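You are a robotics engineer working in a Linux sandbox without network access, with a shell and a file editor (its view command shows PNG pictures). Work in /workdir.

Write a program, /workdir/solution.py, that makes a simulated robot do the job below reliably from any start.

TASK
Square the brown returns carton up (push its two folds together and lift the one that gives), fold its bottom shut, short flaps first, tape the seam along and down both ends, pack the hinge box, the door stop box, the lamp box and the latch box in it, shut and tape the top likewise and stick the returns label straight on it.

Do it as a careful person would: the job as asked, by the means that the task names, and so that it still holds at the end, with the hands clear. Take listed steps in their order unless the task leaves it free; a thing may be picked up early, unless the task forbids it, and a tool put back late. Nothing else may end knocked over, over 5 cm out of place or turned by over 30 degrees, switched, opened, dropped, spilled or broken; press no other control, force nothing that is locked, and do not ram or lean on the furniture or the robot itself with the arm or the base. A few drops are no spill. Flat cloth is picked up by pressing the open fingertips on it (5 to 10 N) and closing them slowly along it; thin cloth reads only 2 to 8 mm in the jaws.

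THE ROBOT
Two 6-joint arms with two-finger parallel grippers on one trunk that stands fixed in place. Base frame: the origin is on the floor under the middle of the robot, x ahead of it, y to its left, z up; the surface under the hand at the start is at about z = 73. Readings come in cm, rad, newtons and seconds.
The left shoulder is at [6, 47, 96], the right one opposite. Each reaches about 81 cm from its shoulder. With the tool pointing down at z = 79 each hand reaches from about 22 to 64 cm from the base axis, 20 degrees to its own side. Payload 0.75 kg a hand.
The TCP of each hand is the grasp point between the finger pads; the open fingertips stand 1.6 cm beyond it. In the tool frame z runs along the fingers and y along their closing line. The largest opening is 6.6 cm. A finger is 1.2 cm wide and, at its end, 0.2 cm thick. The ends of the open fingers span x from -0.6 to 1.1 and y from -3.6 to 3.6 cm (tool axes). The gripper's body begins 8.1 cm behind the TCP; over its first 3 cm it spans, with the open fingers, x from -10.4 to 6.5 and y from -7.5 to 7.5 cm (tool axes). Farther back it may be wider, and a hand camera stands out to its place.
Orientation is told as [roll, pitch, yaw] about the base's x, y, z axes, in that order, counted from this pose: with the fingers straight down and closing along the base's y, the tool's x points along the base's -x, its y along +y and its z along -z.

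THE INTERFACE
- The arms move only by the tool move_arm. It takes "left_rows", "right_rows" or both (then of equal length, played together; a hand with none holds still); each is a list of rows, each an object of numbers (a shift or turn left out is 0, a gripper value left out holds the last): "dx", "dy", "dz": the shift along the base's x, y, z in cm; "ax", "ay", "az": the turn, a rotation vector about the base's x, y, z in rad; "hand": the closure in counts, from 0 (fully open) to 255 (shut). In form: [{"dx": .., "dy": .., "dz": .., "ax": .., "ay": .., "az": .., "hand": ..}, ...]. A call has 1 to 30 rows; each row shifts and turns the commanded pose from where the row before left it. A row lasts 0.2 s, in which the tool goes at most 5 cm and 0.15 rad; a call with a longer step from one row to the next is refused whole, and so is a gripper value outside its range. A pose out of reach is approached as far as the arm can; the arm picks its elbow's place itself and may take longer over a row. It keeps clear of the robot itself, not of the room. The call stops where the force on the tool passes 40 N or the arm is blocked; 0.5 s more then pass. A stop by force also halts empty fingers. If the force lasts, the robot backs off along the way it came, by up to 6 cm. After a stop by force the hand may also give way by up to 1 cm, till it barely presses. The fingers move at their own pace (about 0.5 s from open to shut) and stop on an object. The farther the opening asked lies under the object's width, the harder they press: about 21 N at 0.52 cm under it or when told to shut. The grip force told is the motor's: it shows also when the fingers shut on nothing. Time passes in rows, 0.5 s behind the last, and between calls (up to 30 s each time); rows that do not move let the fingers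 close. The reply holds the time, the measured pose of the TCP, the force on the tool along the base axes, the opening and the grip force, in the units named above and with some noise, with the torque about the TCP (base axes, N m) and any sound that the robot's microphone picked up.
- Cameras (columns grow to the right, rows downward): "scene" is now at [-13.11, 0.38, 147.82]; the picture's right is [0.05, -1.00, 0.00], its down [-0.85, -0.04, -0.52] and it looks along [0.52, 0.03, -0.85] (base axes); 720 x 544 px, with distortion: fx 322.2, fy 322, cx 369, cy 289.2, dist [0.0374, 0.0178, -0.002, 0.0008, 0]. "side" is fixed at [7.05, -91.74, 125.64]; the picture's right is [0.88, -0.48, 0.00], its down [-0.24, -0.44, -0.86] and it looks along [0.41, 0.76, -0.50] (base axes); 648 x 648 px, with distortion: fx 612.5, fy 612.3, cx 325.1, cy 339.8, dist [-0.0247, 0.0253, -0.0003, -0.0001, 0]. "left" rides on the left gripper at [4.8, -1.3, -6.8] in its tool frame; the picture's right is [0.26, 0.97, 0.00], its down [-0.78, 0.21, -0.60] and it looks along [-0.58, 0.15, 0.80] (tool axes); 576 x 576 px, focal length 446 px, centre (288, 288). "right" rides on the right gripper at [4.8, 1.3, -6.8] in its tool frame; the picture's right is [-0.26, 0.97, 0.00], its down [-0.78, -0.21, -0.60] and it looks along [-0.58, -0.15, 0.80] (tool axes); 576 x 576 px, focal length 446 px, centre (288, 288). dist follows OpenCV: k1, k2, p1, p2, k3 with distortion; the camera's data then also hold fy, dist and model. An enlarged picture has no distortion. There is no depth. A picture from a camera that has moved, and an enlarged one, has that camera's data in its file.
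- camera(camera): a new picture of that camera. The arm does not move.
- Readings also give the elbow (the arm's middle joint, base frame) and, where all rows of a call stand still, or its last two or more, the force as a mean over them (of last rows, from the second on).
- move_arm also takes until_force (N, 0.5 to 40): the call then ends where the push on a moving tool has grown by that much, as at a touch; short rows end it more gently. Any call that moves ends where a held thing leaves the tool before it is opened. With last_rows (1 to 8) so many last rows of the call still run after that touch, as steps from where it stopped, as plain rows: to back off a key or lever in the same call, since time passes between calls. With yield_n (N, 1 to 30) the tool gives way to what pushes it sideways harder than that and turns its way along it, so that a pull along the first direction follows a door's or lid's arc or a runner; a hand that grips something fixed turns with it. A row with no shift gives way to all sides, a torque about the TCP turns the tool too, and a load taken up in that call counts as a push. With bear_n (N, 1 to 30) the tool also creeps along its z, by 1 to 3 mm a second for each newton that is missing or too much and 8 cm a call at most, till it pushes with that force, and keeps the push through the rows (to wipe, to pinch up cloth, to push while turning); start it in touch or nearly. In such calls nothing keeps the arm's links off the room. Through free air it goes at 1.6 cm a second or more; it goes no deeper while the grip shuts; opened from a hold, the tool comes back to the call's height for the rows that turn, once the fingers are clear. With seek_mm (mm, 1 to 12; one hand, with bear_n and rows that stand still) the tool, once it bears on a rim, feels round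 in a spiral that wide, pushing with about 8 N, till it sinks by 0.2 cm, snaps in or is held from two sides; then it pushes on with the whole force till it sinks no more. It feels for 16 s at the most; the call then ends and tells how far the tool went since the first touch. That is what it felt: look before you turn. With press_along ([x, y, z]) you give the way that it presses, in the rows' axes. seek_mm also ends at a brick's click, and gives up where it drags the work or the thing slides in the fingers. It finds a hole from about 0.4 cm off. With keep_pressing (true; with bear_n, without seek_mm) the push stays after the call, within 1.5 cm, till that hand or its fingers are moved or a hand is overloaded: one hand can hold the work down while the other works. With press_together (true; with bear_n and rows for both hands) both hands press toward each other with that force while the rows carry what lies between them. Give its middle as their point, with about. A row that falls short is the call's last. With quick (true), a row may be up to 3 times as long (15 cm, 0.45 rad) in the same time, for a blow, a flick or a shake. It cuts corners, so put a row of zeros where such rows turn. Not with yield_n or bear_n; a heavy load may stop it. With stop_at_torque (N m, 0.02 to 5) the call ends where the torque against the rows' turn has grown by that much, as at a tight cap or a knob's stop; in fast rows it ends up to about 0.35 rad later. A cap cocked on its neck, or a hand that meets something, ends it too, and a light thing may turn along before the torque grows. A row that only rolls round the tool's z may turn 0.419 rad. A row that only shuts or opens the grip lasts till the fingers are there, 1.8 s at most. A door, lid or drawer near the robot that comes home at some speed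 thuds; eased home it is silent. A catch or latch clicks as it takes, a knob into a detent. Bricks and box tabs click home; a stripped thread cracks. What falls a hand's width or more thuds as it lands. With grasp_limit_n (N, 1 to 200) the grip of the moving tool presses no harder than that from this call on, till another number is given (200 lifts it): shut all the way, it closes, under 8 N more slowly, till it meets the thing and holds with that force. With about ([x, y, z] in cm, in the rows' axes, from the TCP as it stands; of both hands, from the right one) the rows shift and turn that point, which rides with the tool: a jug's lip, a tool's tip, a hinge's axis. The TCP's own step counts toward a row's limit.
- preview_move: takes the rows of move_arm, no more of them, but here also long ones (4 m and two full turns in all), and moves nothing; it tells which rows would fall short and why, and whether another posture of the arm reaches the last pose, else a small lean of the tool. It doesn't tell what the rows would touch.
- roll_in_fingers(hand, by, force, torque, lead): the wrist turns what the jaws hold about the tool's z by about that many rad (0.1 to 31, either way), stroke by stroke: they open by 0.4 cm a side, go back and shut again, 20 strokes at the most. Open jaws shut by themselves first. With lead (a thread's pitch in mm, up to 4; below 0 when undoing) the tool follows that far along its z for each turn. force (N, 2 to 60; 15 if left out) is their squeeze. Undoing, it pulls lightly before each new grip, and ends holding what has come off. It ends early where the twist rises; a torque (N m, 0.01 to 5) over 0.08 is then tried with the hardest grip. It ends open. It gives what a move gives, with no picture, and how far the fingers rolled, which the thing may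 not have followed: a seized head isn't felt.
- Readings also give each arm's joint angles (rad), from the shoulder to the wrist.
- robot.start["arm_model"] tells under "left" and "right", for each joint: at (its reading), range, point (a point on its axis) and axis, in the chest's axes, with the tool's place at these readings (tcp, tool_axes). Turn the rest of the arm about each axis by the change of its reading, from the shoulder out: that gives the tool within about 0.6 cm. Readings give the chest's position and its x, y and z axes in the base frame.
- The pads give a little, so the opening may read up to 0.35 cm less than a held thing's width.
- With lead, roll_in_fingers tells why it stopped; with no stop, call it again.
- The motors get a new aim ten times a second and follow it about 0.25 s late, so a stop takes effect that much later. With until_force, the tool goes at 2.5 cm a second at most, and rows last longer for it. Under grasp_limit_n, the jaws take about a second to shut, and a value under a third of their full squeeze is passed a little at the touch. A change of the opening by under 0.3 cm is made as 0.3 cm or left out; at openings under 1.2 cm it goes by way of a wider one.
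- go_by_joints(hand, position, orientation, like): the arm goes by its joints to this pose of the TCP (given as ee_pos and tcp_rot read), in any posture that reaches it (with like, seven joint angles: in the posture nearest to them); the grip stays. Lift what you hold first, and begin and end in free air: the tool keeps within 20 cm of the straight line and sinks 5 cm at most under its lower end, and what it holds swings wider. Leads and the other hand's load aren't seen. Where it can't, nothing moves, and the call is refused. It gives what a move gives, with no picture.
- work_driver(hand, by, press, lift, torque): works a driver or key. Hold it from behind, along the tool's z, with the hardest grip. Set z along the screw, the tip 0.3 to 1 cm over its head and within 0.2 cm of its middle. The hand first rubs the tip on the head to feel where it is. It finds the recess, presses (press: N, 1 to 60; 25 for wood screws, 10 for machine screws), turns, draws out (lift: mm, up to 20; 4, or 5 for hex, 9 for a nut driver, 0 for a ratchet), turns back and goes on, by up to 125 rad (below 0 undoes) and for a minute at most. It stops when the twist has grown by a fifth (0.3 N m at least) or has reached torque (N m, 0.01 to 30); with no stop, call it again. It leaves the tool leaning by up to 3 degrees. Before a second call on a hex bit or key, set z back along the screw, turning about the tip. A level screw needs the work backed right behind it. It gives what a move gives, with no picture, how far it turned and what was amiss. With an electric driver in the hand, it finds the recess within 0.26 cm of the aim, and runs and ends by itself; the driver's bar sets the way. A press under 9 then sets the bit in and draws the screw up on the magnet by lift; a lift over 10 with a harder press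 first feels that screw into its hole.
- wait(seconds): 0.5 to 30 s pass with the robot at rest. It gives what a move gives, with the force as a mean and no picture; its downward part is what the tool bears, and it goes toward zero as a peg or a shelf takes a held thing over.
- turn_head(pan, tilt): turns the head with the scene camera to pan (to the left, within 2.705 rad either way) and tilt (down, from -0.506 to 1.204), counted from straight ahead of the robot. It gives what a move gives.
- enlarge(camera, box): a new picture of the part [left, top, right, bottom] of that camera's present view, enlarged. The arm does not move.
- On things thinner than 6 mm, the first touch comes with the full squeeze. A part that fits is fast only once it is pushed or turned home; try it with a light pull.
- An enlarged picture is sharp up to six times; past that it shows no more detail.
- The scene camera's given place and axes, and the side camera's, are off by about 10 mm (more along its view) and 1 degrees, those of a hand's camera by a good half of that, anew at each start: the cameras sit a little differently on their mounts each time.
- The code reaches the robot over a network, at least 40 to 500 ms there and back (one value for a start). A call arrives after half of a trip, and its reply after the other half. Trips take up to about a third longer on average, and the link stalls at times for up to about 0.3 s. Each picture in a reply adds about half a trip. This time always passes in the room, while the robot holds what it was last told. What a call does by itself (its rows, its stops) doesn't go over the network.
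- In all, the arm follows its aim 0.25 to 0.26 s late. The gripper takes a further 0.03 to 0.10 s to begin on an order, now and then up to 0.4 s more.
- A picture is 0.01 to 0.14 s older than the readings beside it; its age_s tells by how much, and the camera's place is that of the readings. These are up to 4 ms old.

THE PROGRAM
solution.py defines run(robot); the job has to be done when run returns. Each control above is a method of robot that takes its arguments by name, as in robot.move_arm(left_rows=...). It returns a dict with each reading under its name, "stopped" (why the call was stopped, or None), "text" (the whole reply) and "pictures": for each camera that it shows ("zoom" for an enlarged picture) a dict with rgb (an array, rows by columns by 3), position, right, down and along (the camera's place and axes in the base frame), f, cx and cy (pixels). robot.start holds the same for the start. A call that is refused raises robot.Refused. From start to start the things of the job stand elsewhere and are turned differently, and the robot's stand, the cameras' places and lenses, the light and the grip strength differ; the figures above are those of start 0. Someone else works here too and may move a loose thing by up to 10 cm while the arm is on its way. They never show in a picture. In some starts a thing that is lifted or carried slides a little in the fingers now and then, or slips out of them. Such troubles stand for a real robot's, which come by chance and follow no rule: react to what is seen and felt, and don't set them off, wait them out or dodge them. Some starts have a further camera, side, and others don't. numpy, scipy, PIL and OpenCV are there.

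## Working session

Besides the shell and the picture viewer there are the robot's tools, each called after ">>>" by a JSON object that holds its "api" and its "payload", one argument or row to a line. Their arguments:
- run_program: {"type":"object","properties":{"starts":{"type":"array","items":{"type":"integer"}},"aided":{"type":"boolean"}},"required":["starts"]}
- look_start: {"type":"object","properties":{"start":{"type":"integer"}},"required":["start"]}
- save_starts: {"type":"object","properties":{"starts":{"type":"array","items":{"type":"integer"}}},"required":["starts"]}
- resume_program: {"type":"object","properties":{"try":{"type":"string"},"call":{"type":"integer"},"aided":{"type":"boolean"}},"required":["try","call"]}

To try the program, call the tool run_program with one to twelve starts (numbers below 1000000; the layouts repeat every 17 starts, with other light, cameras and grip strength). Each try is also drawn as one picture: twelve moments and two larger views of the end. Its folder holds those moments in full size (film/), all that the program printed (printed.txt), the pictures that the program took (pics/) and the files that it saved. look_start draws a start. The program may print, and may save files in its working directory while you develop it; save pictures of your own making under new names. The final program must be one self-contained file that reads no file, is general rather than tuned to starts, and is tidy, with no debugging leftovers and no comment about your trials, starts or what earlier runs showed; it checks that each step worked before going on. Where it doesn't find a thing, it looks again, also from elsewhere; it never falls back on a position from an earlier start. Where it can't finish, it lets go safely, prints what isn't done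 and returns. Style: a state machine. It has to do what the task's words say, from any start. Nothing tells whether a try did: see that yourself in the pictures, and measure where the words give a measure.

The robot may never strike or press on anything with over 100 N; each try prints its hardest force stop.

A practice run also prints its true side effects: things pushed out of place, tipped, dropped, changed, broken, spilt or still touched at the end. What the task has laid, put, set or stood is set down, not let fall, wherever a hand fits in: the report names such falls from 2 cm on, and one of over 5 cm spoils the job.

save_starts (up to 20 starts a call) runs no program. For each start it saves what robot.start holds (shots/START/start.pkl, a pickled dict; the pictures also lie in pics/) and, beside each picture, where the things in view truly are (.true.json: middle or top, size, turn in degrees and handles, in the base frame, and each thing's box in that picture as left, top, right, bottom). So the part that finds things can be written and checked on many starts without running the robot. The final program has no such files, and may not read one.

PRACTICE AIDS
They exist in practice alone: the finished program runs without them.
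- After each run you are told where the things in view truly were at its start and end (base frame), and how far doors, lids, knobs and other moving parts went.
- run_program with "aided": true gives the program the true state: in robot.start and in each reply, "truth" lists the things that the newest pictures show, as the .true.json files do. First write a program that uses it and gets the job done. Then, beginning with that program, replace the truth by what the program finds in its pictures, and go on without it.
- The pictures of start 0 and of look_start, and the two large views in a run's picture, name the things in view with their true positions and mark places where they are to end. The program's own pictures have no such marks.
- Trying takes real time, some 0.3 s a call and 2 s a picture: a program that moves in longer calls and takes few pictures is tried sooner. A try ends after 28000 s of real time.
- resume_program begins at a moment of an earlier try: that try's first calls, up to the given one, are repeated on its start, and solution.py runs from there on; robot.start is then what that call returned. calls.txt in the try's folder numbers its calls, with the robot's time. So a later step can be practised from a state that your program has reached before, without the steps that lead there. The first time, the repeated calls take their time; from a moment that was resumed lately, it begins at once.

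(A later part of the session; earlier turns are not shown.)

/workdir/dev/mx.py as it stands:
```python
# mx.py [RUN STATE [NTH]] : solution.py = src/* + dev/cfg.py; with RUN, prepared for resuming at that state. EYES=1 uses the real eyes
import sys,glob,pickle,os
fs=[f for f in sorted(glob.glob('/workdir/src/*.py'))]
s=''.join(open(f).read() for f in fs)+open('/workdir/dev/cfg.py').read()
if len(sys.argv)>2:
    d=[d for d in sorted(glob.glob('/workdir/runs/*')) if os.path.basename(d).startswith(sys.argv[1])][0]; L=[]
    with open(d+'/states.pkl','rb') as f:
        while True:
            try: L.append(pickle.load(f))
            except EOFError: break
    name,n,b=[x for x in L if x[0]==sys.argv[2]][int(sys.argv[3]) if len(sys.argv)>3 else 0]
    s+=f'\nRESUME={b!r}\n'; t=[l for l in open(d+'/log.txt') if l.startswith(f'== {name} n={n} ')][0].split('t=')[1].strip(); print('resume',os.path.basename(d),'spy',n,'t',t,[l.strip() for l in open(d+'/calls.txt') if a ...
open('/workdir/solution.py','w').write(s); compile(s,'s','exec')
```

```bash
cd /workdir && cat src/b_arms.py
```

```text
# ---------------------------------------------------------------- the arms

class Refusal(Trouble):
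    """The robot has refused a call, and nothing has moved."""


class Push(NamedTuple):
    """A pose at which the hand also pushes with a force, at the TCP or at another point."""
    pose: Pose
    force: np.ndarray = np.zeros(3)
    point: np.ndarray = None


class Arms:
    """Moves the soft arms, making up for their sag and friction, and keeps their readings."""

    def __init__(self, robot):
        self.robot, self.reply = robot, robot.start
        self.rng = np.random.default_rng(0)
        self.offset, self.shift, self.aim, self.goal, self.bias = {}, {}, {}, {}, {}
        for hand in HANDS:
            self.correct(hand, np.zeros(6), np.zeros(3))
        self.drift = {h: np.zeros(6) for h in HANDS}
        self.load = {h: np.zeros((0, 4)) for h in HANDS}
        self.weight = {h: (np.zeros(3), 0.0) for h in HANDS}
        self.sounds = ""

    def correct(self, hand, offset, shift):
        """Notes how far an arm's joints and its shoulder are from where the readings put them."""
        self.offset[hand], self.shift[hand], SHOULDER[hand] = offset, shift, SHOULDER_AS_TOLD[hand] + shift
        self.take_stock(hand)

    def as_read(self, hand, readings):
        """The pose that the robot tells, or has to be told, for these readings of the joints."""
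        return forward(hand, readings).shifted(-self.shift[hand])

    def read_pose(self, hand):
        R = Rotation.from_euler("xyz", self.reply[hand + "_tcp_rot"]).as_matrix() @ DOWN
        return Pose(np.array(self.reply[hand + "_ee_pos"], float), R)

    def posture(self, hand):
        return np.delete(np.array(self.reply[hand + "_joint angles"], float), 2) + self.offset[hand]

    def pose(self, hand):
        """Where a hand truly is."""
        q = self.posture(hand)
        return self.read_pose(hand) @ self.as_read(hand, q - self.offset[hand]).inverse() @ forward(hand, q)

    def opening(self, hand):
        return self.reply[hand + "_gripper_width"]

    def force(self, hand):
        return np.array(self.reply[hand + "_force"], float)

    def carry(self, hand, balls=(), middle=np.zeros(3), weight=0.0):
        """Notes the balls round what a hand holds, and its weight."""
        self.load[hand], self.weight[hand] = np.reshape(balls, (-1, 4)), (middle, weight)

    def carried(self, hand, opening=None):
        return np.vstack([hand_balls(hand, self.opening(hand) if opening is None else opening), self.load[hand]])

    def balls(self, hand):
        return arm_balls(hand, self.posture(hand), self.carried(hand))

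    def swept(self, hand, poses):
        """The balls that an arm passes through on its way from where it is through the poses."""
        way = follow(hand, self.posture(hand), poses)
        if way is None:
            raise Trouble(f"the {hand} arm can't follow its way")
        centres, radii = arm_balls(hand, way[::4], self.carried(hand))
        return centres.reshape(-1, 3), np.tile(radii, len(centres))

    def room(self, hand, poses, blocks, opening=JAW, other=None):
        """How well a hand can go through the poses: its least gap, or less where a joint comes near its end."""
        space = Space(hand, self.carried(hand, opening), FURNITURE + list(blocks), other)
        ways = [follow(hand, q, poses[1:]) for q in inverse(hand, poses[0])]
        return max((min(space.room(way), 12 * joint_room(way).min()) for way in ways if way is not None), default=-99)

    def leeway(self, hand, poses):
        """How far the joints stay from their ends, and the wrist from being straight, on the way through the poses."""
        ways = [follow(hand, q, poses[1:]) for q in inverse(hand, poses[0])]
        return max((min(joint_room(way).min(), abs(way[:, 4]).min()) for way in ways if way is not None), default=-1)

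    def call(self, name, **arguments):
        try:
            self.reply = getattr(self.robot, name)(**arguments)
        except self.robot.Refused as refusal:
            raise Refusal(f"{name} was refused: {refusal}")
        self.sounds += " ".join(line for line in self.reply["text"].splitlines() if line.startswith("heard"))
        return self.reply["stopped"] or ("out of reach" if "out of reach" in self.reply["text"] else None)

    def heard(self):
        """The sounds since this was last asked."""
        sounds, self.sounds = self.sounds, ""
        return sounds

    def take_stock(self, hand):
        """Starts afresh from where the hand stands, after a move that the robot ended or steered."""
        self.aim[hand], self.goal[hand] = self.read_pose(hand), Push(self.pose(hand))
        self.bias[hand] = np.zeros(3)

    def commanded(self, hand, q, drift, push):
        """The posture to command so that the arm stands at q, having moved that way, and pushes."""
        weight = weight_torques(hand, q)
        middle, load = self.weight[hand]
        torques = (joint_torques(hand, q, push.pose.p if push.point is None else push.point, push.force)
                   + joint_torques(hand, q, push.pose.at(middle), load * Z))
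        return q - self.offset[hand] - SAG * weight + drift * (FRICTION + LOAD_FRICTION * abs(weight)) + torques / STIFFNESS

    def commands(self, hand, pushes):
        q = nearest_posture(hand, self.goal[hand].pose, self.posture(hand))
        q, drift, out = self.posture(hand) if q is None else q, self.drift[hand], []
        for push in pushes:
            last, q = q, nearest_posture(hand, push.pose, q)
            if q is None or joint_room(q) < -0.03 and abs(q[4]) > 0.35:
                raise Trouble(f"the {hand} arm can't reach {push.pose.p.round()}")
            drift = np.clip(drift + (q - last) / 0.003, -1, 1)
            command = self.commanded(hand, q, drift, push)
            command[2] = max(command[2], 0.3)
            out.append(self.as_read(hand, command).shifted(self.bias[hand]))
        return out, drift

    def move(self, left=None, right=None, step=2.0, twist=0.09, grip=None, rest=0, **options):
        """Moves the hands in step along straight ways through poses or pushes; tells why it ended early."""
        ways = {h: [w] if isinstance(w, tuple) else list(w) for h, w in zip(HANDS, (left, right)) if w is not None}
        count = max(map(len, ways.values()))
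        last, fine = {h: self.goal[h] for h in ways}, {h: [] for h in ways}
        for i in range(count):
            goals = {h: w[min(i, len(w) - 1)] for h, w in ways.items()}
            goals = {h: g if isinstance(g, Push) else Push(g) for h, g in goals.items()}
            n = max(max(steps_needed(last[h].pose, g.pose, step, twist), int(norm(g.force - last[h].force) / 4))
                    for h, g in goals.items())
            for h, g in goals.items():
                for share in np.arange(1, n + 1) / n:
                    pose = last[h].pose.toward(g.pose, share)
                    point = None if g.point is None else pose.at(g.pose.local(g.point))
                    fine[h].append(Push(pose, last[h].force + share * (g.force - last[h].force), point))
            last = goals
        planned = {h: self.commands(h, fine[h] + fine[h][-1:] * rest) for h in ways}
        for h in ways:
            self.goal[h], self.drift[h] = last[h], planned[h][1]
        return self.send({h: planned[h][0] for h in ways}, grip or {}, options)

    def send(self, aims, grip, options):
        rows = {h: [] for h in aims}
        for i in range(len(next(iter(aims.values())))):
            n = max(steps_needed(self.aim[h], aims[h][i], 4.5, 0.14) for h in aims)
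            for h in aims:
                old, self.aim[h] = self.aim[h], aims[h][i]
                values = np.r_[self.aim[h].p - old.p, log(self.aim[h].R @ old.R.T)] / n
                rows[h] += [row(values, grip.get(h))] * n
        for i in range(0, len(rows[h]), 30):
            stop = self.call("move_arm", **{h + "_rows": r[i:i + 30] for h, r in rows.items()}, **options)
            if stop or "bear_n" in options:
                for h in aims:
                    self.take_stock(h)
            if stop:
                return stop
        return None

    def glide(self, left=None, right=None, **options):
        """Like move, for ways on which nothing should stop the hands."""
        stop = self.move(left, right, **options)
        if stop:
            raise Trouble(f"a move ended early: {stop}")

    def error(self, hand):
        """How far the TCP, or the point that pushes, still has to go."""
        pose, _, point = self.goal[hand]
        local = np.zeros(3) if point is None else pose.local(point)
        return pose.at(local) - self.pose(hand).at(local)

    def steer(self, hand, across):
        """Makes up, from the next move on, for what the hand is off in one direction."""
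        self.bias[hand] = self.bias[hand] + 0.7 * np.clip(self.error(hand) @ across, -0.8, 0.8) * across

    def settle(self, *hands, tolerance=0.25, tries=2, limit=2.0, free=None):
        """Corrects what is left between the hands and their goals, except along the free direction."""
        for _ in range(tries):
            off = {h: self.error(h) if free is None else self.error(h) - free * (self.error(h) @ free) for h in hands}
            off = {h: e for h, e in off.items() if norm(e) > tolerance}
            if not off:
                break
            for h, e in off.items():
                bias = self.bias[h] + e
                self.bias[h] = bias * min(1, limit / norm(bias))
            self.glide(**{h: self.goal[h] for h in off})

    def reach(self, left=None, right=None, tolerance=0.25, **options):
        self.glide(left, right, **options)
        self.settle(*(h for h, way in zip(HANDS, (left, right)) if way is not None), tolerance=tolerance)

    def press(self, hand, pose, force, point=None, within=2.0):
        """Pushes on from a pose till the hand bears with the force; gives the pose at which it does."""
        way, gone = unit(force), 0.0
        for _ in range(8):
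            self.glide(**{hand: Push(pose.shifted(gone * way), force, None if point is None else point + gone * way)}, step=0.5)
            ahead = -self.error(hand) @ way
            gone += ahead
            if abs(ahead) < 0.12:
                return pose.shifted(gone * way)
            if gone > within:
                break
        raise Trouble(f"the {hand} hand finds nothing to press on")

    def track(self, hand, pushes, tolerance=0.5, tries=2, limit=2.5):
        """Goes through pushes one by one, and pushes harder or less where the hand stays off them."""
        for push in pushes:
            self.glide(**{hand: push}, step=1.5)
            self.settle(hand, tolerance=tolerance, tries=tries, limit=limit)

    def rise(self, hand, by):
        self.glide(**{hand: raised(hand, self.pose(hand), by, self.posture(hand))})

    def grip(self, hand, opening, limit=200):
        """Sets the jaws to an opening, or shuts them with a force up to the limit; gives the opening reached."""
        self.call("move_arm", **{hand + "_rows": [{"hand": closure(opening)}]}, grasp_limit_n=limit)
        return self.opening(hand)

    def wait(self, seconds=0.5):
        self.call("wait", seconds=seconds)

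    def postures_for(self, hand, poses, gently):
        """The postures at the first pose from which the rest can be followed, the best one first."""
        rated, now = [], self.posture(hand)
        for q in inverse(hand, poses[0]):
            way = follow(hand, q, poses[1:])
            if way is not None and joint_room(way).min() > 0:
                jump = abs(np.diff(way, axis=0)).max(initial=0)
                effort = abs(q - now).sum() + 3 * (q[4] * now[4] < 0) * gently
                rated.append((min(joint_room(way).min(), 0.4) - 0.3 * max(jump - 0.3, 0) - (0.06 if gently else 0.02) * effort, q))
        return [q for _, q in sorted(rated, key=lambda r: -r[0])]

    def travel(self, hand, poses, blocks, gently=False):
        """Takes a hand round the blocks to the first pose, in a posture that suits the later ones."""
        poses = [poses] if isinstance(poses, Pose) else poses
        goals = self.postures_for(hand, poses, gently)
        if not goals:
            raise Trouble(f"the {hand} arm has no posture for {poses[0].p.round()}")
        self.go_to(hand, goals, blocks, gently)

    def go_to(self, hand, goals, blocks, gently=False):
        space = Space(hand, self.carried(hand), FURNITURE + list(blocks), self.balls(LEFT if hand == RIGHT else RIGHT))
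        self.bias[hand] = np.zeros(3)
        for goal, margin in itertools.product(goals, (2.5, 1.2, 4)):
            path = space.path(self.posture(hand), goal, self.rng, margin)
            try:
                if path is not None:
                    return self.pass_through(hand, path, gently)
            except Refusal:
                continue
        raise Trouble(f"the {hand} arm has no free way to {forward(hand, goal).p.round()}")

    def pass_through(self, hand, path, gently):
        for start, end in zip([self.posture(hand)] + path, path):
            way = np.linspace(start, end, int(abs(end - start).max() / 0.1) + 2)
            if gently and abs(way[:, 4]).min() > 0.2:
                self.glide(**{hand: [forward(hand, q) for q in way[1:]]}, step=4, twist=0.12)
                continue
            stops = np.linspace(start, end, int(abs(end - start).max() / (0.6 if gently else 1.3)) + 2)[1:-1]
            for q in [*stops[abs(stops[:, 4]) > 0.25], end]:
                self.swing(hand, q)

    def swing(self, hand, q):
        drift, goal = np.clip((q - self.posture(hand)) / 0.02, -1, 1), Push(forward(hand, q))
        command = np.clip(self.commanded(hand, q, drift, goal), LOWEST, HIGHEST)
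        aim = self.as_read(hand, command)
        stop = self.call("go_by_joints", hand=hand, position=aim.p.tolist(), like=np.insert(command, 2, 0).tolist(),
                         orientation=Rotation.from_matrix(aim.R @ DOWN).as_euler("xyz").tolist())
        self.aim[hand], self.goal[hand], self.drift[hand] = aim, goal, drift
        if stop:
            self.take_stock(hand)
            raise Trouble(f"the {hand} arm was stopped on its way: {stop}")

    def middle(self):
        return (self.pose(LEFT).p + self.pose(RIGHT).p) / 2

    def carry_between(self, frames, force):
        """Both hands press toward each other while the point between them moves as the frames do."""
        frames, rest = frames[:31], frames[30:]
        about, rows = (self.read_pose(LEFT).p + self.read_pose(RIGHT).p) / 2, {}
        for hand in HANDS:
            held, postures = frames[0].inverse() @ self.pose(hand), [self.posture(hand)]
            for frame in frames[1:]:
                postures.append(nearest_posture(hand, frame @ held, postures[-1]))
                if postures[-1] is None:
                    raise Trouble(f"the {hand} arm can't follow the carry")
            read = [self.as_read(hand, q - self.offset[hand]) for q in postures]
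            point = read[0].local(about)
            rows[hand] = [row(np.r_[b.at(point) - a.at(point), log(b.R @ a.R.T)]) for a, b in zip(read, read[1:])]
        stop = self.call("move_arm", left_rows=rows[LEFT], right_rows=rows[RIGHT], bear_n=force, press_together=True,
                         about=(about - self.read_pose(RIGHT).p).tolist())
        for hand in HANDS:
            self.take_stock(hand)
        if stop:
            raise Trouble(f"the carry ended early: {stop}")
        if len(rest) > 1:
            self.carry_between(rest, force)


def closure(opening):
    return int(np.clip(255 * (1 - opening / JAW), 0, 255))


def row(values, opening=None):
    out = dict(zip(("dx", "dy", "dz", "ax", "ay", "az"), map(float, values)))
    return out if opening is None else {**out, "hand": closure(opening)}
```

```bash
cd /workdir && cat src/f_job.py
```

```text
SQUEEZE = Pose(np.array([0, -4.5, -5.3]), np.eye(3))


class Turning(Work):
    """Turns the taped carton over in two quarter turns."""

    def end_hold(self, hand, twist, gap=0.0):
        """A hand's fingertips square on its end wall, in the frame between the two hands."""
        sign, az = (-1, 0) if hand == LEFT else (1, 180)
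        return tip(sign * (LONG / 2 + CARD + gap) * X, turn(X, twist) @ tool(az, 84))

    def lying(self, carton):
        return carton.but(x=PINCH_X, roll=-90)

    def quarter_turn(self, carton):
        """The frames between the hands from where the carton stands to where it lies."""
        start, end = carton.lid @ SQUEEZE, self.lying(carton).lid @ SQUEEZE
        return [start] + [start.toward(end, f).shifted(6 * Z) for f in np.linspace(0, 1, 7)] + [end]

    def best_twist(self, hand, way):
        """The room that a hand has on the way in its best twist, and that twist."""
        blocks, best = self.others(), (-99, 0)
        for twist in (75, 90, 45, 0, -30):
            poses = [way[0] @ self.end_hold(hand, twist, 3)] + [f @ self.end_hold(hand, twist) for f in way]
            best = max(best, (self.arms.room(hand, poses + [poses[-1].back(3)], blocks, 4), twist))
            if best[0] > 1.5:
                break
        return best

    def turning_room(self, carton):
        way = self.quarter_turn(carton)
        rim = way[0].local(outline(carton.blocks()))
        return min(gap_between(np.concatenate([f.at(rim) for f in way]), self.others() + FURNITURE[1:]),
                   *(self.best_twist(hand, way)[0] for hand in HANDS))

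    def lay_on_side(self):
        """Both hands take the carton between them and lay it down with its open end toward the robot."""
        arms, carton = self.arms, self.look(place=5, yaw=10)
        places = [carton.but(x=43.5, y=self.home.y + aside, yaw=yaw) for yaw in (-86, -92) for aside in (2, -1, 5)]
        goal = self.best("turn the carton", places, self.turning_room, enough=1.3)
        if self.turning_room(carton) < min(self.turning_room(goal), 1.3) - 0.7 and not carton.lies_at(goal, 1, 3):
            self.shove(goal)
            return self.lay_on_side
        way = self.quarter_turn(carton)
        twist = {hand: self.best_twist(hand, way)[1] for hand in HANDS}
        for hand in HANDS:
            arms.grip(hand, 4)
            self.travel(hand, [way[0] @ self.end_hold(hand, twist[hand], 3)]
                        + [f @ self.end_hold(hand, twist[hand]) for f in way])
        self.unmoved()
        way = self.quarter_turn(self.carton)
        arms.reach(**{hand: way[0] @ self.end_hold(hand, twist[hand], 0.8) for hand in HANDS})
        arms.carry_between([way[0]] * 9, 7)
        if abs(norm(arms.pose(LEFT).p - arms.pose(RIGHT).p) - LONG - 2 * CARD - 3.2) > 1.8:
            raise Trouble("the carton is not between the hands")
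        arms.carry_between(way[:1] + between(way[0], way[1:-1], 0.8, 0.09), 7)
        self.carton, self.stage = self.lying(self.carton).turned_over(), PACKING
        down = Pose(level(arms.middle(), way[-1].p[2] - 0.7), way[-1].R)
        arms.carry_between([Pose(arms.middle(), down.R).toward(down, f) for f in np.linspace(0, 1, 12)], 7)
        arms.glide(**{hand: arms.pose(hand).back(4) for hand in HANDS})
        self.park()
        return self.set_upright

    def lift_by_flap(self, carton, skew, roll):
        """The right hand's way from before the upper flap of the lying carton to where it has stood the carton up."""
        def edge(c):
            return Pose(c.flap(FAR).at((0, FLAP / 2, 0)), c.pose.R)

        stood = carton.but(roll=0, far=0).at_place_of(self.home)
        start, end = edge(carton), edge(stood)
        pinch = tip(start.p + 2.6 * carton.m, tool(carton.yaw + 90 + skew, 90, roll))
        held = start.inverse() @ pinch.turned(carton.e, -15, pinch.p)
        turning = [(start.toward(end, f), edge(carton.toward(stood, f)).p[2]) for f in np.linspace(0.15, 1, 7)]
        hang = [Pose(level(pose.p, height + 2.8), pose.R) @ held for pose, height in turning]
        return [(start @ held).back(5), start @ held] + hang + [end @ held]

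    def best_lift(self, carton):
        blocks, best = self.others(), (-99, None)
        for skew, roll in itertools.product((-15, -30, 0, -45), (-90, 90)):
            way = self.lift_by_flap(carton, skew, roll)
            best = max(best, (self.arms.room(RIGHT, way, blocks, 4) - 1, way), key=lambda b: b[0])
            if best[0] > 1.5:
                break
        return best

    def set_upright(self):
        """Pinches the upper flap, lets the carton hang by it and sets it down with its open end up."""
        arms, carton = self.arms, self.look(place=5, yaw=10, roll=15, flaps=10)
        if abs(carton.roll - 90) > 20:
            raise Trouble("the carton does not lie on its side")
        room, way = self.best_lift(carton)
        if room < -1.8:
            raise Trouble("there is no room to stand the carton up")
        arms.grip(RIGHT, 4)
        self.travel(RIGHT, way)
        self.unmoved()
        arms.reach(right=way[1])
        if arms.grip(RIGHT, 0) < 0.05:
            raise Trouble("the upper flap is not in the fingers")
        arms.glide(right=way[2:-1], step=1.5, twist=0.07)
        arms.reach(right=way[-1], step=0.7)
        self.carton = carton.but(roll=0).at_place_of(self.home)
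        arms.grip(RIGHT, 4)
        arms.rise(RIGHT, 6)
        self.park(RIGHT)
        if abs(self.look(place=4, yaw=10, roll=10, flaps=15).roll) > 10:
            raise Trouble("the carton does not stand upright")
        return self.pack


SLOTS = ((0.7, 1, 5), (-6.6, 1, 28), (-6.6, -1, 28), (0.7, -1, 5))
SLOT_ROLL, BOX_GRIP = 16, 10


class Packing(Work):
    """Packs the boxes with the right hand; the left one brings them within its reach."""

    @property
    def due(self):
        return next(name for name in BOXES if name not in self.packed)

    def box_grasp(self, box, flip, tilt, along=0.0):
        foot = box.pose.p[2] - box.half[2]
        up = max(2.4 if foot < BENCH + 0.2 else 2.9, 2 * box.half[2] - 1.8)
        return Pose(level(box.pose.at(along * X), foot + up), tool(azimuth(box.pose.R[:, 0]) + flip, tilt))

    def grasp_room(self, hand, grasp):
        blocks = self.others(self.due) + self.carton.blocks()
        return self.arms.room(hand, [grasp.shifted(8 * Z), grasp], blocks, self.box_opening())

    def box_opening(self):
        return min(2 * self.boxes[self.due].half[1] + 1.8, JAW)

    def right_grasp(self, box):
        """The room for the right hand's better grasp of a box, and that grasp."""
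        grasps = [self.box_grasp(box, flip, SLOTS[len(self.packed)][2]) for flip in (0, 180)]
        return max(((self.grasp_room(RIGHT, grasp), grasp) for grasp in grasps), key=lambda b: b[0])

    def pack(self):
        if len(self.packed) == len(BOXES):
            self.stage = TOP
            return self.fold_short_flaps
        if not self.look(place=3, yaw=8, flaps=8).lies_at(self.home, 3.5, 10):
            return self.take_far_flap
        if max(self.carton.near, self.carton.far) > 3.5:
            return self.spread_flap
        return self.stow if self.right_grasp(self.find_box(self.due))[0] > 0.5 else self.hand_over

    def pick_box(self, hand, grasp):
        arms, name = self.arms, self.due
        box = self.boxes[name]
        arms.grip(hand, self.box_opening())
        self.travel(hand, [grasp.shifted(8 * Z), grasp])
        seen = self.eyes.box_below(hand, name, box)
        if seen is None or norm(seen.pose.p - box.pose.p) > 0.9:
            raise Trouble(f"the {name} has been moved")
        arms.reach(**{hand: grasp.shifted(3.5 * Z)})
        arms.reach(**{hand: grasp}, step=1)
        if abs(arms.grip(hand, 0, BOX_GRIP) - 2 * box.half[1] + 0.15) > 0.5:
            raise Trouble(f"the {name} is not in the fingers")
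        arms.carry(hand, [*grasp.local(box.pose.p), 3.5])
        self.box_taken = grasp
        arms.glide(**{hand: grasp.shifted(8 * Z)}, step=1.5)

    def put_box(self, hand, pose, gap):
        arms = self.arms
        if arms.opening(hand) < 2 * self.boxes[self.due].half[1] - 0.7:
            raise Trouble(f"the {self.due} has slipped out")
        arms.glide(**{hand: pose.shifted(Z)}, step=1.2, until_force=22)
        arms.settle(hand)
        arms.glide(**{hand: Push(pose, -2 * Z)}, step=0.4)
        arms.grip(hand, arms.opening(hand) + gap)
        arms.carry(hand)

    def put_box_back(self, hand):
        self.travel(hand, [self.box_taken.shifted(7 * Z), self.box_taken], self.due, gently=True)
        self.put_box(hand, self.box_taken, 2)
        self.arms.glide(**{hand: self.box_taken.shifted(8 * Z)})

    def hand_over(self):
        """Sets the box down between the tray and the carton, where the right hand can take it as it needs to."""
        arms, name = self.arms, self.due
        box = self.boxes[name]

        def leant(lean, *how):
            grasp = self.box_grasp(box, *how)
            return grasp.turned(box.pose.R[:, 0], lean, grasp.p)

        hand, lean, *how = self.best(
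            f"take the {name}", list(itertools.product(HANDS, (0, 9, -9), (0, 180), (22, 10, 0, 36), (0, 1, -1))),
            lambda o: self.grasp_room(o[0], leant(*o[1:])), lambda o: abs(o[1]) / 20 + abs(o[4]) / 4 + abs(o[3] - 22) / 100, 0.8)
        held, blocks = box.pose.inverse() @ leant(0, *how), self.others(name) + self.carton.blocks()
        spots = [block((x, y, BENCH + box.half[2]), 2 * box.half, az - how[0] + (0 if hand == LEFT else 180))
                 for x in np.arange(32, 48, 2.5) for y in np.arange(-9, 12, 2.5) for az in (-60, -85, -110)]
        spot = self.best(f"set the {name} down", [s for s in spots if gap_between(outline([s]), blocks) > 1.5],
                         lambda s: min(self.grasp_room(hand, s.pose @ held), self.right_grasp(s)[0]),
                         lambda s: 0.03 * norm(s.pose.p[:2] - (34, 0)), 1.5)
        put = spot.pose @ held
        self.pick_box(hand, leant(lean, *how))
        self.travel(hand, [put.shifted(7 * Z), put], name, gently=True)
        self.put_box(hand, put, 2)
        self.boxes[name] = spot
        arms.glide(**{hand: put.shifted(8 * Z)})
        self.park(hand)
        return self.pack

    def way_in(self, box, grasp):
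        """The right hand's way down between the flaps: it leans, so that its body stays in the middle."""
        carton, (along, side, tilt) = self.carton, SLOTS[len(self.packed)]
        R = turn(carton.e, side * SLOT_ROLL) @ tool(carton.yaw + 180, tilt)
        up = grasp.p[2] - box.pose.p[2] + box.half[2]
        height = BENCH + 2 * CARD + up * cos(SLOT_ROLL) + box.half[1] * sin(SLOT_ROLL)
        seat = Pose(level(carton.pose.p + along * carton.e + 9.4 * (R[:, 2] @ carton.m) * carton.m, height), R)
        edges = np.array([carton.flap(f).at((0, FLAP / 2, 0)) for f in (NEAR, FAR)]).mean(0)
        off = (edges - carton.pose.p) @ carton.m
        low, high = np.sort([seat.at((3, y, -8.1))[2] for y in (-7.5, 7.5)])
        steps = ((0, BENCH + 22 + up - height), (0.8, edges[2] + 1.2 - low), (0.8, edges[2] - 1.3 - low),
                 (-0.8, edges[2] + 1 - high), (-0.8, edges[2] - 1.3 - high))
        return [seat.shifted((off + side * aside) * carton.m + rise * Z) for aside, rise in steps] + [seat]

    def stow(self):
        arms, name = self.arms, self.due
        box = self.boxes[name]
        grasp = self.right_grasp(box)[1]
        self.pick_box(RIGHT, grasp)
        self.travel(RIGHT, self.way_in(box, grasp), name, gently=True)
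        self.look(place=3, yaw=8, flaps=6)
        way = self.way_in(box, grasp)
        arms.reach(right=way[0])
        arms.glide(right=way[1:-1], step=1.2, until_force=22)
        self.put_box(RIGHT, way[-1], 1.3)
        arms.glide(right=way[-2::-1], step=1.5)
        self.look_inside()
        if name not in self.packed:
            raise Trouble(f"the {name} is not in the carton")
        self.park(RIGHT)
        return self.pack

    def look_inside(self):
        """Sees from above which boxes are in the carton."""
        lid = self.carton.lid
        self.arms.grip(RIGHT, JAW)
        self.travel(RIGHT, raised(RIGHT, tip(lid.at((6, 0, 12)), tool(self.carton.yaw + 180, 0)), 0))
        self.packed = self.eyes.contents(self.carton)
        self.boxes = {name: box for name, box in self.boxes.items() if name not in self.packed}


LABEL_ACROSS, LABEL_BITE = -3.9, 1.5
FACE = CARD / 2 + 0.1


class Labelling(Work):
    """Peels the label with the left hand, lays it on the near top flap and presses it on."""

    def label_poses(self, skew, roll):
        """The left hand pinching the label's free edge on the feeder, and holding it over its place."""
        R = tool(0, 58, roll) @ turn(Y, skew)
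        bite = (LABEL_BITE - LABEL[0] / 2) * X
        return self.label @ tip(bite, R), self.carton.lid @ tip(bite + (-0.3, LABEL_ACROSS, FACE + 1.2), R)

    def label_room(self, option):
        pinch, lay = self.label_poses(*option)
        blocks = self.others("label")
        return min(self.arms.room(LEFT, [pinch.back(4), pinch.back(2), pinch.shifted(12 * Z)], blocks + self.carton.blocks(), 3),
                   self.arms.room(LEFT, [lay.shifted(10 * Z), lay, lay.shifted(-5 * self.carton.e)], blocks, 0))

    def peel_label(self):
        arms = self.arms
        self.label = self.eyes.label(self.label, self.carton)
        self.label_grasp = self.best("take the label", list(itertools.product((0, 15, -15, 30, -30), (90, -90))),
                                     self.label_room, lambda option: abs(option[0]) / 60, 1)
        pinch, _ = self.label_poses(*self.label_grasp)
        before = pinch.shifted(-4 * self.label.R[:, 0] + 1.5 * Z)
        arms.grip(LEFT, 3)
        self.travel(LEFT, [before, pinch, pinch.shifted(12 * Z)])
        arms.reach(left=pinch.shifted(-2.5 * self.label.R[:, 0]))
        arms.reach(left=pinch, step=0.7)
        arms.grip(LEFT, 0)
        arms.glide(left=pinch.shifted(12 * Z), step=0.5)
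        arms.carry(LEFT, [(0, 0, 5, 4.5), (0, 0, 9, 4.5)])
        self.label_off = True
        return self.lay_label

    def dab(self, s, t, z=0.0):
        return tip(self.carton.lid.at((s, LABEL_ACROSS + t, FACE + z)), tool(self.carton.yaw + 180, 8))

    def label_error(self):
        """The label's pose as seen from where it is to lie on the carton, or None if it is not there."""
        place = self.carton.lid @ Pose(np.array([0, LABEL_ACROSS, FACE]), np.eye(3))
        seen = self.eyes.loose_label(place)
        return seen and place.inverse() @ seen

    def lower_label(self):
        """Lets the label's far end down on the carton, and lifts and turns it till it lies straight."""
        arms = self.arms
        lay = self.label_poses(*self.label_grasp)[1]
        for last in (False, False, True):
            arms.reach(left=lay.shifted(9 * Z), step=1)
            arms.reach(left=lay, step=0.7)
            error = self.label_error()
            if error is None and self.eyes.loose_label(self.label):
                arms.carry(LEFT)
                self.label_off = False
                raise Trouble("the label has stayed on the feeder")
            if last or error is None or abs(azimuth(error.R[:, 0])) < 2.5 and abs(error.p[1]) < 0.6:
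                return lay
            arms.glide(left=lay.shifted(9 * Z), step=0.7)
            middle = self.carton.lid.at(error.p + LABEL_ACROSS * Y)
            lay = lay.turned(Z, -azimuth(error.R[:, 0]), middle).shifted(-self.carton.lid.R @ level(error.p))

    def lay_label(self):
        """The right hand pins the label's far end down before the left one lets go of the near end."""
        arms = self.arms
        lay = self.label_poses(*self.label_grasp)[1]
        self.travel(LEFT, [lay.shifted(11 * Z), lay], "label", gently=True)
        e = self.look(place=3, yaw=8).e
        lay = self.lower_label()
        arms.carry(LEFT)
        arms.grip(RIGHT, 0)
        self.travel(RIGHT, [self.dab(4, 0, 6), self.dab(4, 0)], "label")
        arms.reach(right=self.dab(4, 0, 1))
        arms.press(RIGHT, self.dab(4, 0), -7 * Z)
        arms.grip(LEFT, 1.7)
        arms.glide(left=lay.shifted(-5 * e + 0.5 * Z), step=0.5)
        arms.glide(left=lay.shifted(-10 * e + 8 * Z))
        arms.glide(right=self.dab(4, 0, 2))
        self.park(LEFT)
        return self.press_label

    def press_label(self):
        """Dabs the label on: along its middle first, and then along both edges."""
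        arms = self.arms
        if norm(arms.pose(RIGHT).p - self.dab(0, 0).p) > 10:
            self.travel(RIGHT, [self.dab(2, 0, 6), self.dab(2, 0)], "label")
        for opening, stations in ((0, (2, 0, -2, -4.5)), (5.2, (-4.5, -2.2, 0, 2.2, 4.5))):
            arms.grip(RIGHT, opening)
            for s in stations:
                arms.glide(right=[self.dab(s, 0, 1.5), self.dab(s, 0, 0.5)], step=1.5)
                arms.press(RIGHT, self.dab(s, 0), -6 * Z)
                arms.glide(right=self.dab(s, 0, 1.5))
        arms.rise(RIGHT, 6)
        self.park()
        self.look(place=2, yaw=5)
        error = self.label_error()
        if error is None or abs(azimuth(error.R[:, 0])) > 6:
            print("Not done: the label does not lie straight on the carton.")
        return None
```

```bash
cd /workdir && cat src/d_look.py; python3 dev/mx.py 099_start8 tape_left_end -1; cat sm.sh rg.sh; ls runs | tail -12
```

```text
# ---------------------------------------------------------------- the eyes

GLANCES = (HEAD, (-0.65, 0.95), (0.35, 0.95))
ON_BENCH, PLAIN = (1, 1, 0, 0, 0, 6), 0.33
HALF_TURN, FULL_TURN = range(-180, 0, 15), range(-180, 180, 15)


def anywhere(places):
    return True


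class Eyes(Cameras):
    """Finds the things of the job in the pictures."""

    def __init__(self, arms):
        super().__init__(arms)
        self.card, self.overviews, self.screen = 0.11, {}, None

    def sight(self, camera, middle=None, radius=None, loads=True):
        """A new picture; the arms may be in the way, and so may the carton while it is set as a screen."""
        view = self.picture(camera) if camera in HANDS else self.close_up(middle, radius)
        balls = [arm_balls(hand, self.arms.posture(hand), self.arms.carried(hand) if loads else
                           hand_balls(hand, self.arms.opening(hand))) for hand in HANDS]
        return Sight(view, self.tints[camera], self.card, [np.concatenate(part) for part in zip(*balls)], self.screen)

    def overview(self, glance):
        """Pictures of the whole bench, or of one end of it, which serve till something has moved."""
        self.turn_head(*glance)
        now = self.arms.reply["t"]
        if now not in self.overviews:
            ys = (-52, -15, 22) if glance == HEAD else (-65, -30) if glance[0] < 0 else (15, 50)
            self.overviews = {now: [self.sight("scene", (45, y, BENCH), 29) for y in ys]}
        return self.overviews[now]

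    def examine(self, solid, guess, doubts=ON_BENCH, camera="scene", pivot=None, turns=(0,)):
        """A close look at a thing where it is thought to be: its pose and its tally."""
        low, high = solid.corners.min(0), solid.corners.max(0)
        sight = self.sight(camera, guess.at((low + high) / 2), norm(high - low) / 2 + 3, loads=False)
        fit, pivot = SolidFit(sight, solid, self.rng), (low + high) / 2 if pivot is None else pivot
        return max((fit.refine(guess.turned(Z, angle, guess.p), doubts, pivot) for angle in turns), key=lambda found: found[1].worth[0])

    def candidates(self, solids, height, yaws, plausible=anywhere):
        """Where a thing may be, the likelier places first: from the head, turned three ways, and from the hands."""
        for camera, glance in [("scene", glance) for glance in GLANCES] + [(hand, HEAD) for hand in HANDS]:
            found = []
            for solid, sight in itertools.product(solids, [self.sight(camera)] if camera in HANDS else self.overview(glance)):
                fit = SolidFit(sight, solid, self.rng)
                found += [(*fit.refine(pose, ON_BENCH, solid.corners.mean(0)), solid)
                          for pose in fit.search(height, yaws, plausible)]
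            found.sort(key=lambda f: -f[1].worth[0])
            for pose, _, solid in [f for f in found if f[1].quality > 0.15][:4]:
                for viewpoint in dict.fromkeys([("scene", HEAD), (camera, glance)]):
                    self.turn_head(*viewpoint[1])
                    yield pose, solid, viewpoint[0]

    def find(self, name, solids, height, yaws, near=None, plausible=anywhere, carton=None, turns=(0,)):
        """Looks for a thing where it was, and then everywhere; gives its pose and the shape that it has."""
        self.screen = carton
        try:
            for guess, solid, camera in itertools.chain([(near, solids[0], "scene")] * (near is not None),
                                                        self.candidates(solids, height, yaws, plausible)):
                pose, tally = self.examine(solid, guess, camera=camera, turns=turns)
                stayed = near is not None and norm(pose.p - near.p) < 0.8
                if tally.quality > (0.6 if guess is near and not stayed else PLAIN) and tally.area[0] > (0.15 if stayed else 0.5) * tally.whole:
                    return pose, solid
        finally:
            self.screen = None
            self.turn_head(*HEAD)
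        raise Trouble(f"the {name} is nowhere to be seen")

    def gun(self, near, carton):
        return self.find("tape gun", [GUN_SOLID], BENCH + GUN_HEIGHT, FULL_TURN, near, lambda places: places[:, 1] < 10, carton)[0]

    def held_gun(self, guess, droop):
        """The gun in the fingers, between whose pads it may have slid and turned."""
        pose, tally = self.examine(GUN_SOLID, guess, (0.12 * droop, 0.25, 0.12 * droop, 1.5, droop, 2.5), pivot=GUN_HELD.p)
        if tally.quality < 0.2 and tally.area[0] > 60:
            raise Trouble("the tape gun does not sit in the fingers as it should")
        return pose if tally.quality > PLAIN and tally.area[0] > 45 else guess

    def label(self, near, carton):
        pose = self.find("label", [FEEDER_SOLID], BENCH + FEEDER[2], FULL_TURN, near, carton=carton)[0]
        return self.loose_label(pose, (0.5, 0.5, 0, 0, 0, 2)) or pose

    def loose_label(self, guess, doubts=(1.5, 1.5, 0, 0, 0, 6)):
        """The label where it lies or is held, or None if it is not about there."""
        pose, tally = self.examine(LABEL_SOLID, guess, doubts)
        return pose if tally.quality > 0.25 and tally.votes[0] > 12 else None

    def tray(self, near):
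        """The tray where it was, unless it plainly stands elsewhere; the boxes and the carton may hide most of it."""
        pose, tally = self.examine(TRAY_SOLID, near)
        if tally.quality < 0.2 or norm(pose.p - near.p) > 1.2:
            for guess, _, camera in self.candidates([TRAY_SOLID], BENCH, HALF_TURN, lambda places: norm(places - near.p) < 15):
                pose, tally = self.examine(TRAY_SOLID, guess, camera=camera)
                if tally.quality > PLAIN and tally.area[0] > 0.4 * tally.whole:
                    near = pose
                    break
            self.turn_head(*HEAD)
        return near

    def box(self, name, near, tray, carton, gun):
        """A box on the bench or in the tray, but not in the carton or on the tape gun; it may have tipped over."""
        a, b, c = size = BOXES[name] if near is None else tuple(2 * near.half)
        sizes = [size] + ([] if near is None else [(max(a, c), min(a, c), b), (max(b, c), min(b, c), a)])
        foot = None if near is None else near.pose.shifted(-near.half[2] * Z)
        solids = [box_solid(name, size) for size in sizes]
        elsewhere = gun_blocks(gun) + [standing(Pose(level(carton.pose.p, BENCH), turn(Z, carton.yaw)), (LONG, WIDE, 9))]
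        foot, solid = self.find(name, solids, BENCH + TRAY_FLOOR, FULL_TURN, foot,
                                lambda places: clearances(places + 2 * Z, elsewhere) > 1, carton, (0, 180))
        in_tray = tray is None or gap_between(foot.p + 0.5 * Z, [standing(tray, TRAY)]) < 0
        ray = foot.p - self.lens.pose.p
        foot = foot.shifted(ray / ray[2] * (BENCH + TRAY_FLOOR * in_tray - foot.p[2]))
        return standing(foot, sizes[[s is solid for s in solids].index(True)])

    def box_below(self, hand, name, box):
        """The box as a hand's camera sees it from close above, or None if it is not about there."""
        size = tuple(2 * box.half)
        foot, tally = self.examine(box_solid(name, size), box.pose.shifted(-box.half[2] * Z), camera=hand)
        return standing(foot, size) if tally.quality > 0.25 else None

    def contents(self, carton):
        """The boxes that the right hand's camera sees in the open carton."""
        sight = self.sight(RIGHT)
        grid = np.moveaxis(np.mgrid[-11.5:12:0.5, -8:8.5:0.5, -2:-1][..., 0], 0, -1)
        pixels = sight.view.pixels(carton.pose.at(grid))
        return [name for name, colour in BOX_COLOURS.items() if sample(sight.shades[colour], pixels).sum() / 4 > 3]

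    def fit_carton(self, sight, guess, place=2.0, yaw=5.0, corner=2.0, roll=0.0, flaps=8.0):
        flaps *= guess.corner > 18 or abs(guess.roll) < 45
        short = flaps * (min(guess.near, guess.far) < 35)
        doubts = np.array([place, place, yaw, roll, corner, flaps, flaps, short, short, 0, 0, 0, 0])
        return CartonFit(sight, self.rng).refine(guess, doubts)

    def carton(self, guess, **doubts):
        sight = self.sight("scene", guess.pose.p, 24)
        fits = [self.fit_carton(sight, guess, **doubts) for _ in range(2)]
        carton, tally = max(fits, key=lambda fit: fit[1].worth[0])
        if tally.quality < PLAIN:
            raise Trouble("the carton does not stand as it should")
        return carton

    def find_flat_carton(self):
        """Finds the flat carton, and notes the hue of its card."""
        pose = self.find("carton", [FLAT_SOLID], BENCH, HALF_TURN)[0]
        sight = self.sight("scene", pose.p, 27)
        grid = np.moveaxis(np.mgrid[-16:17, -10:11, 0:1][..., 0], 0, -1)
        self.card = float(np.median(sample(sight.hues[..., 0], sight.view.pixels(pose.at(grid)))))
        return self.carton(Carton(*pose.p[:2], wrap(azimuth(pose.R[:, 0]) + 90, 180) - 90, **FLAT))

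    def carton_anyhow(self, guess, rolls, may_spring):
        """The carton wherever it has got to, also if it has fallen over or its flaps have sprung back."""
        def best(sight, guesses):
            fits = [self.fit_carton(sight, c, 4, 15, 10 if may_spring else 2, 0, 25 * may_spring) for c in guesses]
            return max(fits, key=lambda fit: fit[1].worth[0] - 4 * unlikeliness(np.subtract(fit[0], guess)[3:9], 25))

        shapes = [guess.but(roll=roll) for roll in rolls]
        if may_spring:
            sprung = ((0, 0, 0), (0, 0, 50), (0, 55, 90), (55, 55, 90))
            shapes += [guess.but(roll=0, near=a, far=b, left=c, right=c) for a, b, c in sprung]
        if guess.corner < 80:
            shapes += [guess.but(roll=90, corner=a, near=0, far=0) for a in (2, 15)]
        carton, tally = best(self.sight("scene", guess.pose.p, 27), shapes)
        for pose, *_ in self.candidates([HEAP_SOLID], BENCH, HALF_TURN) if tally.quality < 0.5 else ():
            place = Carton(*pose.p[:2], wrap(azimuth(pose.R[:, 0]) + 60, 180) - 60)
            turned = place.but(yaw=wrap(place.yaw + 150, 180) - 60)
            carton, tally = best(self.sight("scene", pose.p + 7 * Z, 27), [c.at_place_of(p) for c in shapes for p in (place, turned)])
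            if tally.quality > 0.45:
                break
        self.turn_head(*HEAD)
        if tally.quality < 0.45:
            raise Trouble("the carton is nowhere to be seen")
        return carton

    def tape_shows(self, sight, carton, stations):
        """How far the colour at each station (s, z) of the seam differs from that of the card on both sides of it."""
        across = np.array([-1.5, -0.8, 0.8, 1.5, -6, -5, -4, 4, 5, 6])
        points = carton.lid.at([[(s, t, z) for t in across] for s, z in stations])
        seen = sample(blur(sight.hues, 1), sight.view.pixels(points))
        return norm((np.median(seen[:, :4], 1) - np.median(seen[:, 4:], 1)) * (1, 0.4, 0.1))

    def taped_end(self, carton):
        return self.tape_shows(self.sight(RIGHT), carton, [(LONG / 2 + CARD, z) for z in (-1, -3, -5)]).min() > 0.045

    def taped_seam(self, carton):
        stations = [(-LONG / 2 - CARD, z) for z in (-1, -3, -5)] + [(s, CARD) for s in range(-11, 12, 2)]
        return self.tape_shows(self.sight("scene", carton.pose.p, 20), carton, stations).min() > 0.045
resume 099_start8 spy 1000 t 1336.3 ['998 1336.3 s move_arm', '999 1336.4 s enlarge', '1000 1336.7 s enlarge']
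#!/bin/bash
# sm.sh [RUN] : troubles and last state of all tries of a run
R=${1:-$(ls runs | tail -1 | cut -c1-3)}; date +%d.%H:%M
for d in runs/${R}_*; do echo "## $d $(grep -a '^==' $d/log.txt | tail -1)"; grep -a -n -v '^ \|^==' $d/log.txt | cut -c1-${W:-130} | head -${N:-9}; done
#!/bin/bash
# rg.sh RUN_startN from to : log lines
sed -n "$2,$3p" runs/$1/log.txt | sed 's/  */ /g' | cut -c1-${W:-150}
096_start9
097_start11
098_start11
098_start7
099_start0
099_start1
099_start14
099_start15
099_start2
099_start3
099_start6
099_start8
```

```bash
cd /workdir && grep -n "tape_left_end" runs/099_start8/log.txt; L=$(grep -n "== tape_left_end" runs/099_start8/log.txt | tail -1 | cut -d: -f1); ./rg.sh 099_start8 $L $((L+22)); sed -n 996,1040p runs/099_start8/calls.txt | cut -c1-70 | paste - - - 
```

```text
171:== tape_left_end n=567 t=690.0
309:== tape_left_end n=1000 t=1336.3
323:tape_left_end: the left arm was stopped on its way: stopped (left hand): the force on the tool passed its limit at 51 N (the readings are from after the stop); the commanded pose is now the measured one
== tape_left_end n=1000 t=1336.3
 carton n=1009 (38.3,-19.6) yaw -55 roll 0 th 89.9 N89 F91 L91 R93 q0.77 
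 see n=1010 blue tape gun (45.1 -29.5 106.9) 124 moved 0.1 q0.75 a91 err roller (-0.2 0.2 0.1)(0.1 0.2 0.8) held (4.1 0.2 -0.8)(-0.4 3.0 -0.5)
 ! 1012 1352.8 ['heard: rip, rip']
 see n=1013 blue tape gun (40.4 -22.8 107.9) 128 moved 0.1 q0.75 a87 err roller (-0.3 -0.1 0.4)(-1.5 -0.2 -0.2) held (4.2 0.2 -0.8)(-0.4 2.7 -1.2)
 ! 1014 1355.7 ['heard: rip']
 see n=1015 blue tape gun (35.8 -15.8 108.5) -43 moved 0.0 q0.67 a70 err roller (-0.3 0.1 0.0)(1.6 0.3 0.4) held (4.2 0.2 -0.8)(-0.3 2.8 -1.1)
 ! 1016 1358.6 ['heard: rip']
 see n=1017 blue tape gun (30.7 -9.1 108.5) -55 moved 0.2 q0.62 a44 err roller (-0.2 0.2 0.3)(0.3 -0.0 0.9) held (4.2 0.3 -0.8)(-0.1 2.6 -0.4)
 see n=1019 blue tape gun (20.2 5.7 100.9) -55 moved 0.1 q0.65 a76 err roller (-0.0 0.1 0.2)(0.5 -0.3 0.2) held (4.1 0.1 -0.8)(0.2 2.5 -0.7)
 ! 1021 1366.8 ['heard: rip']
 ! 1022 1369.2 ['heard: rip, snap, rip']
 ! 1023 1375.8 ['heard: snap']
 ! 1026 1380.7 ['stopped (left hand): the force on the tool passed its limit at 51 N (the readings are from after the stop); the commanded pose is now
tape_left_end: the left arm was stopped on its way: stopped (left hand): the force on the tool passed its limit at 51 N (the readings are from after t
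== recover n=1026 t=1380.7
 see n=1031 blue tape gun (35.0 -47.1 92.0) 20 moved 0.1 q0.65 a58 err roller (-0.2 0.1 0.6)(-2.1 -0.6 1.0) held (4.1 0.2 -0.9)(-0.6 2.5 -0.0)
 carton n=1040 (43.3,-5.5) yaw -55 roll 180 th 90.1 N84 F90 L91 R93 q0.86 
 see n=1041 scene blue tape gun (35.0 -47.6 75.9) 21 moved 0.7 q0.71 a132 err roller (-0.0 -0.1 -0.0)(0.0 0.0 0.6)
 see n=1042 spares tray (34.3 26.3 73.0) 79 moved 0.1 q0.53 a257 err (0.1 -0.0 0.4)
 see n=1043 scene returns label (55.6 23.1 80.5) -24 moved 0.1 q0.54 a175 err (-0.0 0.0 0.6)
 see n=1044 returns label (55.7 23.0 80.5) -25 moved 0.1 q0.90 a56 err (0.1 -0.1 0.3)
 see n=1045 scene blue tape gun (35.0 -47.6 75.9) 20 moved 0.0 q0.72 a133 err roller (-0.0 -0.1 0.0)(-0.0 -0.0 0.5)
996 1334.2 s move_arm	997 1334.3 s enlarge	998 1336.3 s move_arm
999 1336.4 s enlarge	1000 1336.7 s enlarge	1001 1338.9 s move_arm
1002 1340.1 s move_arm	1003 1342.0 s go_by_joints	1004 1343.7 s go_by_joints
1005 1345.2 s go_by_joints	1006 1346.2 s move_arm	1007 1347.6 s move_arm
1008 1348.3 s move_arm	1009 1348.4 s enlarge	1010 1349.1 s enlarge
1011 1350.1 s move_arm	1012 1352.8 s move_arm	1013 1352.9 s enlarge
1014 1355.7 s move_arm	1015 1355.8 s enlarge	1016 1358.6 s move_arm
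1017 1358.7 s enlarge	1018 1362.4 s move_arm	1019 1362.4 s enlarge
1020 1364.4 s move_arm	1021 1366.8 s move_arm	1022 1369.2 s move_arm
1023 1375.8 s move_arm	1024 1378.0 s move_arm	1025 1379.4 s move_arm
1026 1380.7 s go_by_joints	1027 1382.3 s go_by_joints	1028 1383.9 s go_by_joints
1029 1390.6 s move_arm	1030 1392.2 s move_arm	1031 1392.2 s enlarge
1032 1394.5 s move_arm	1033 1395.3 s move_arm	1034 1396.0 s move_arm
1035 1398.2 s move_arm	1036 1399.4 s move_arm	1037 1401.8 s move_arm
1038 1403.4 s go_by_joints	1039 1404.9 s go_by_joints	1040 1405.0 s enlarge
```

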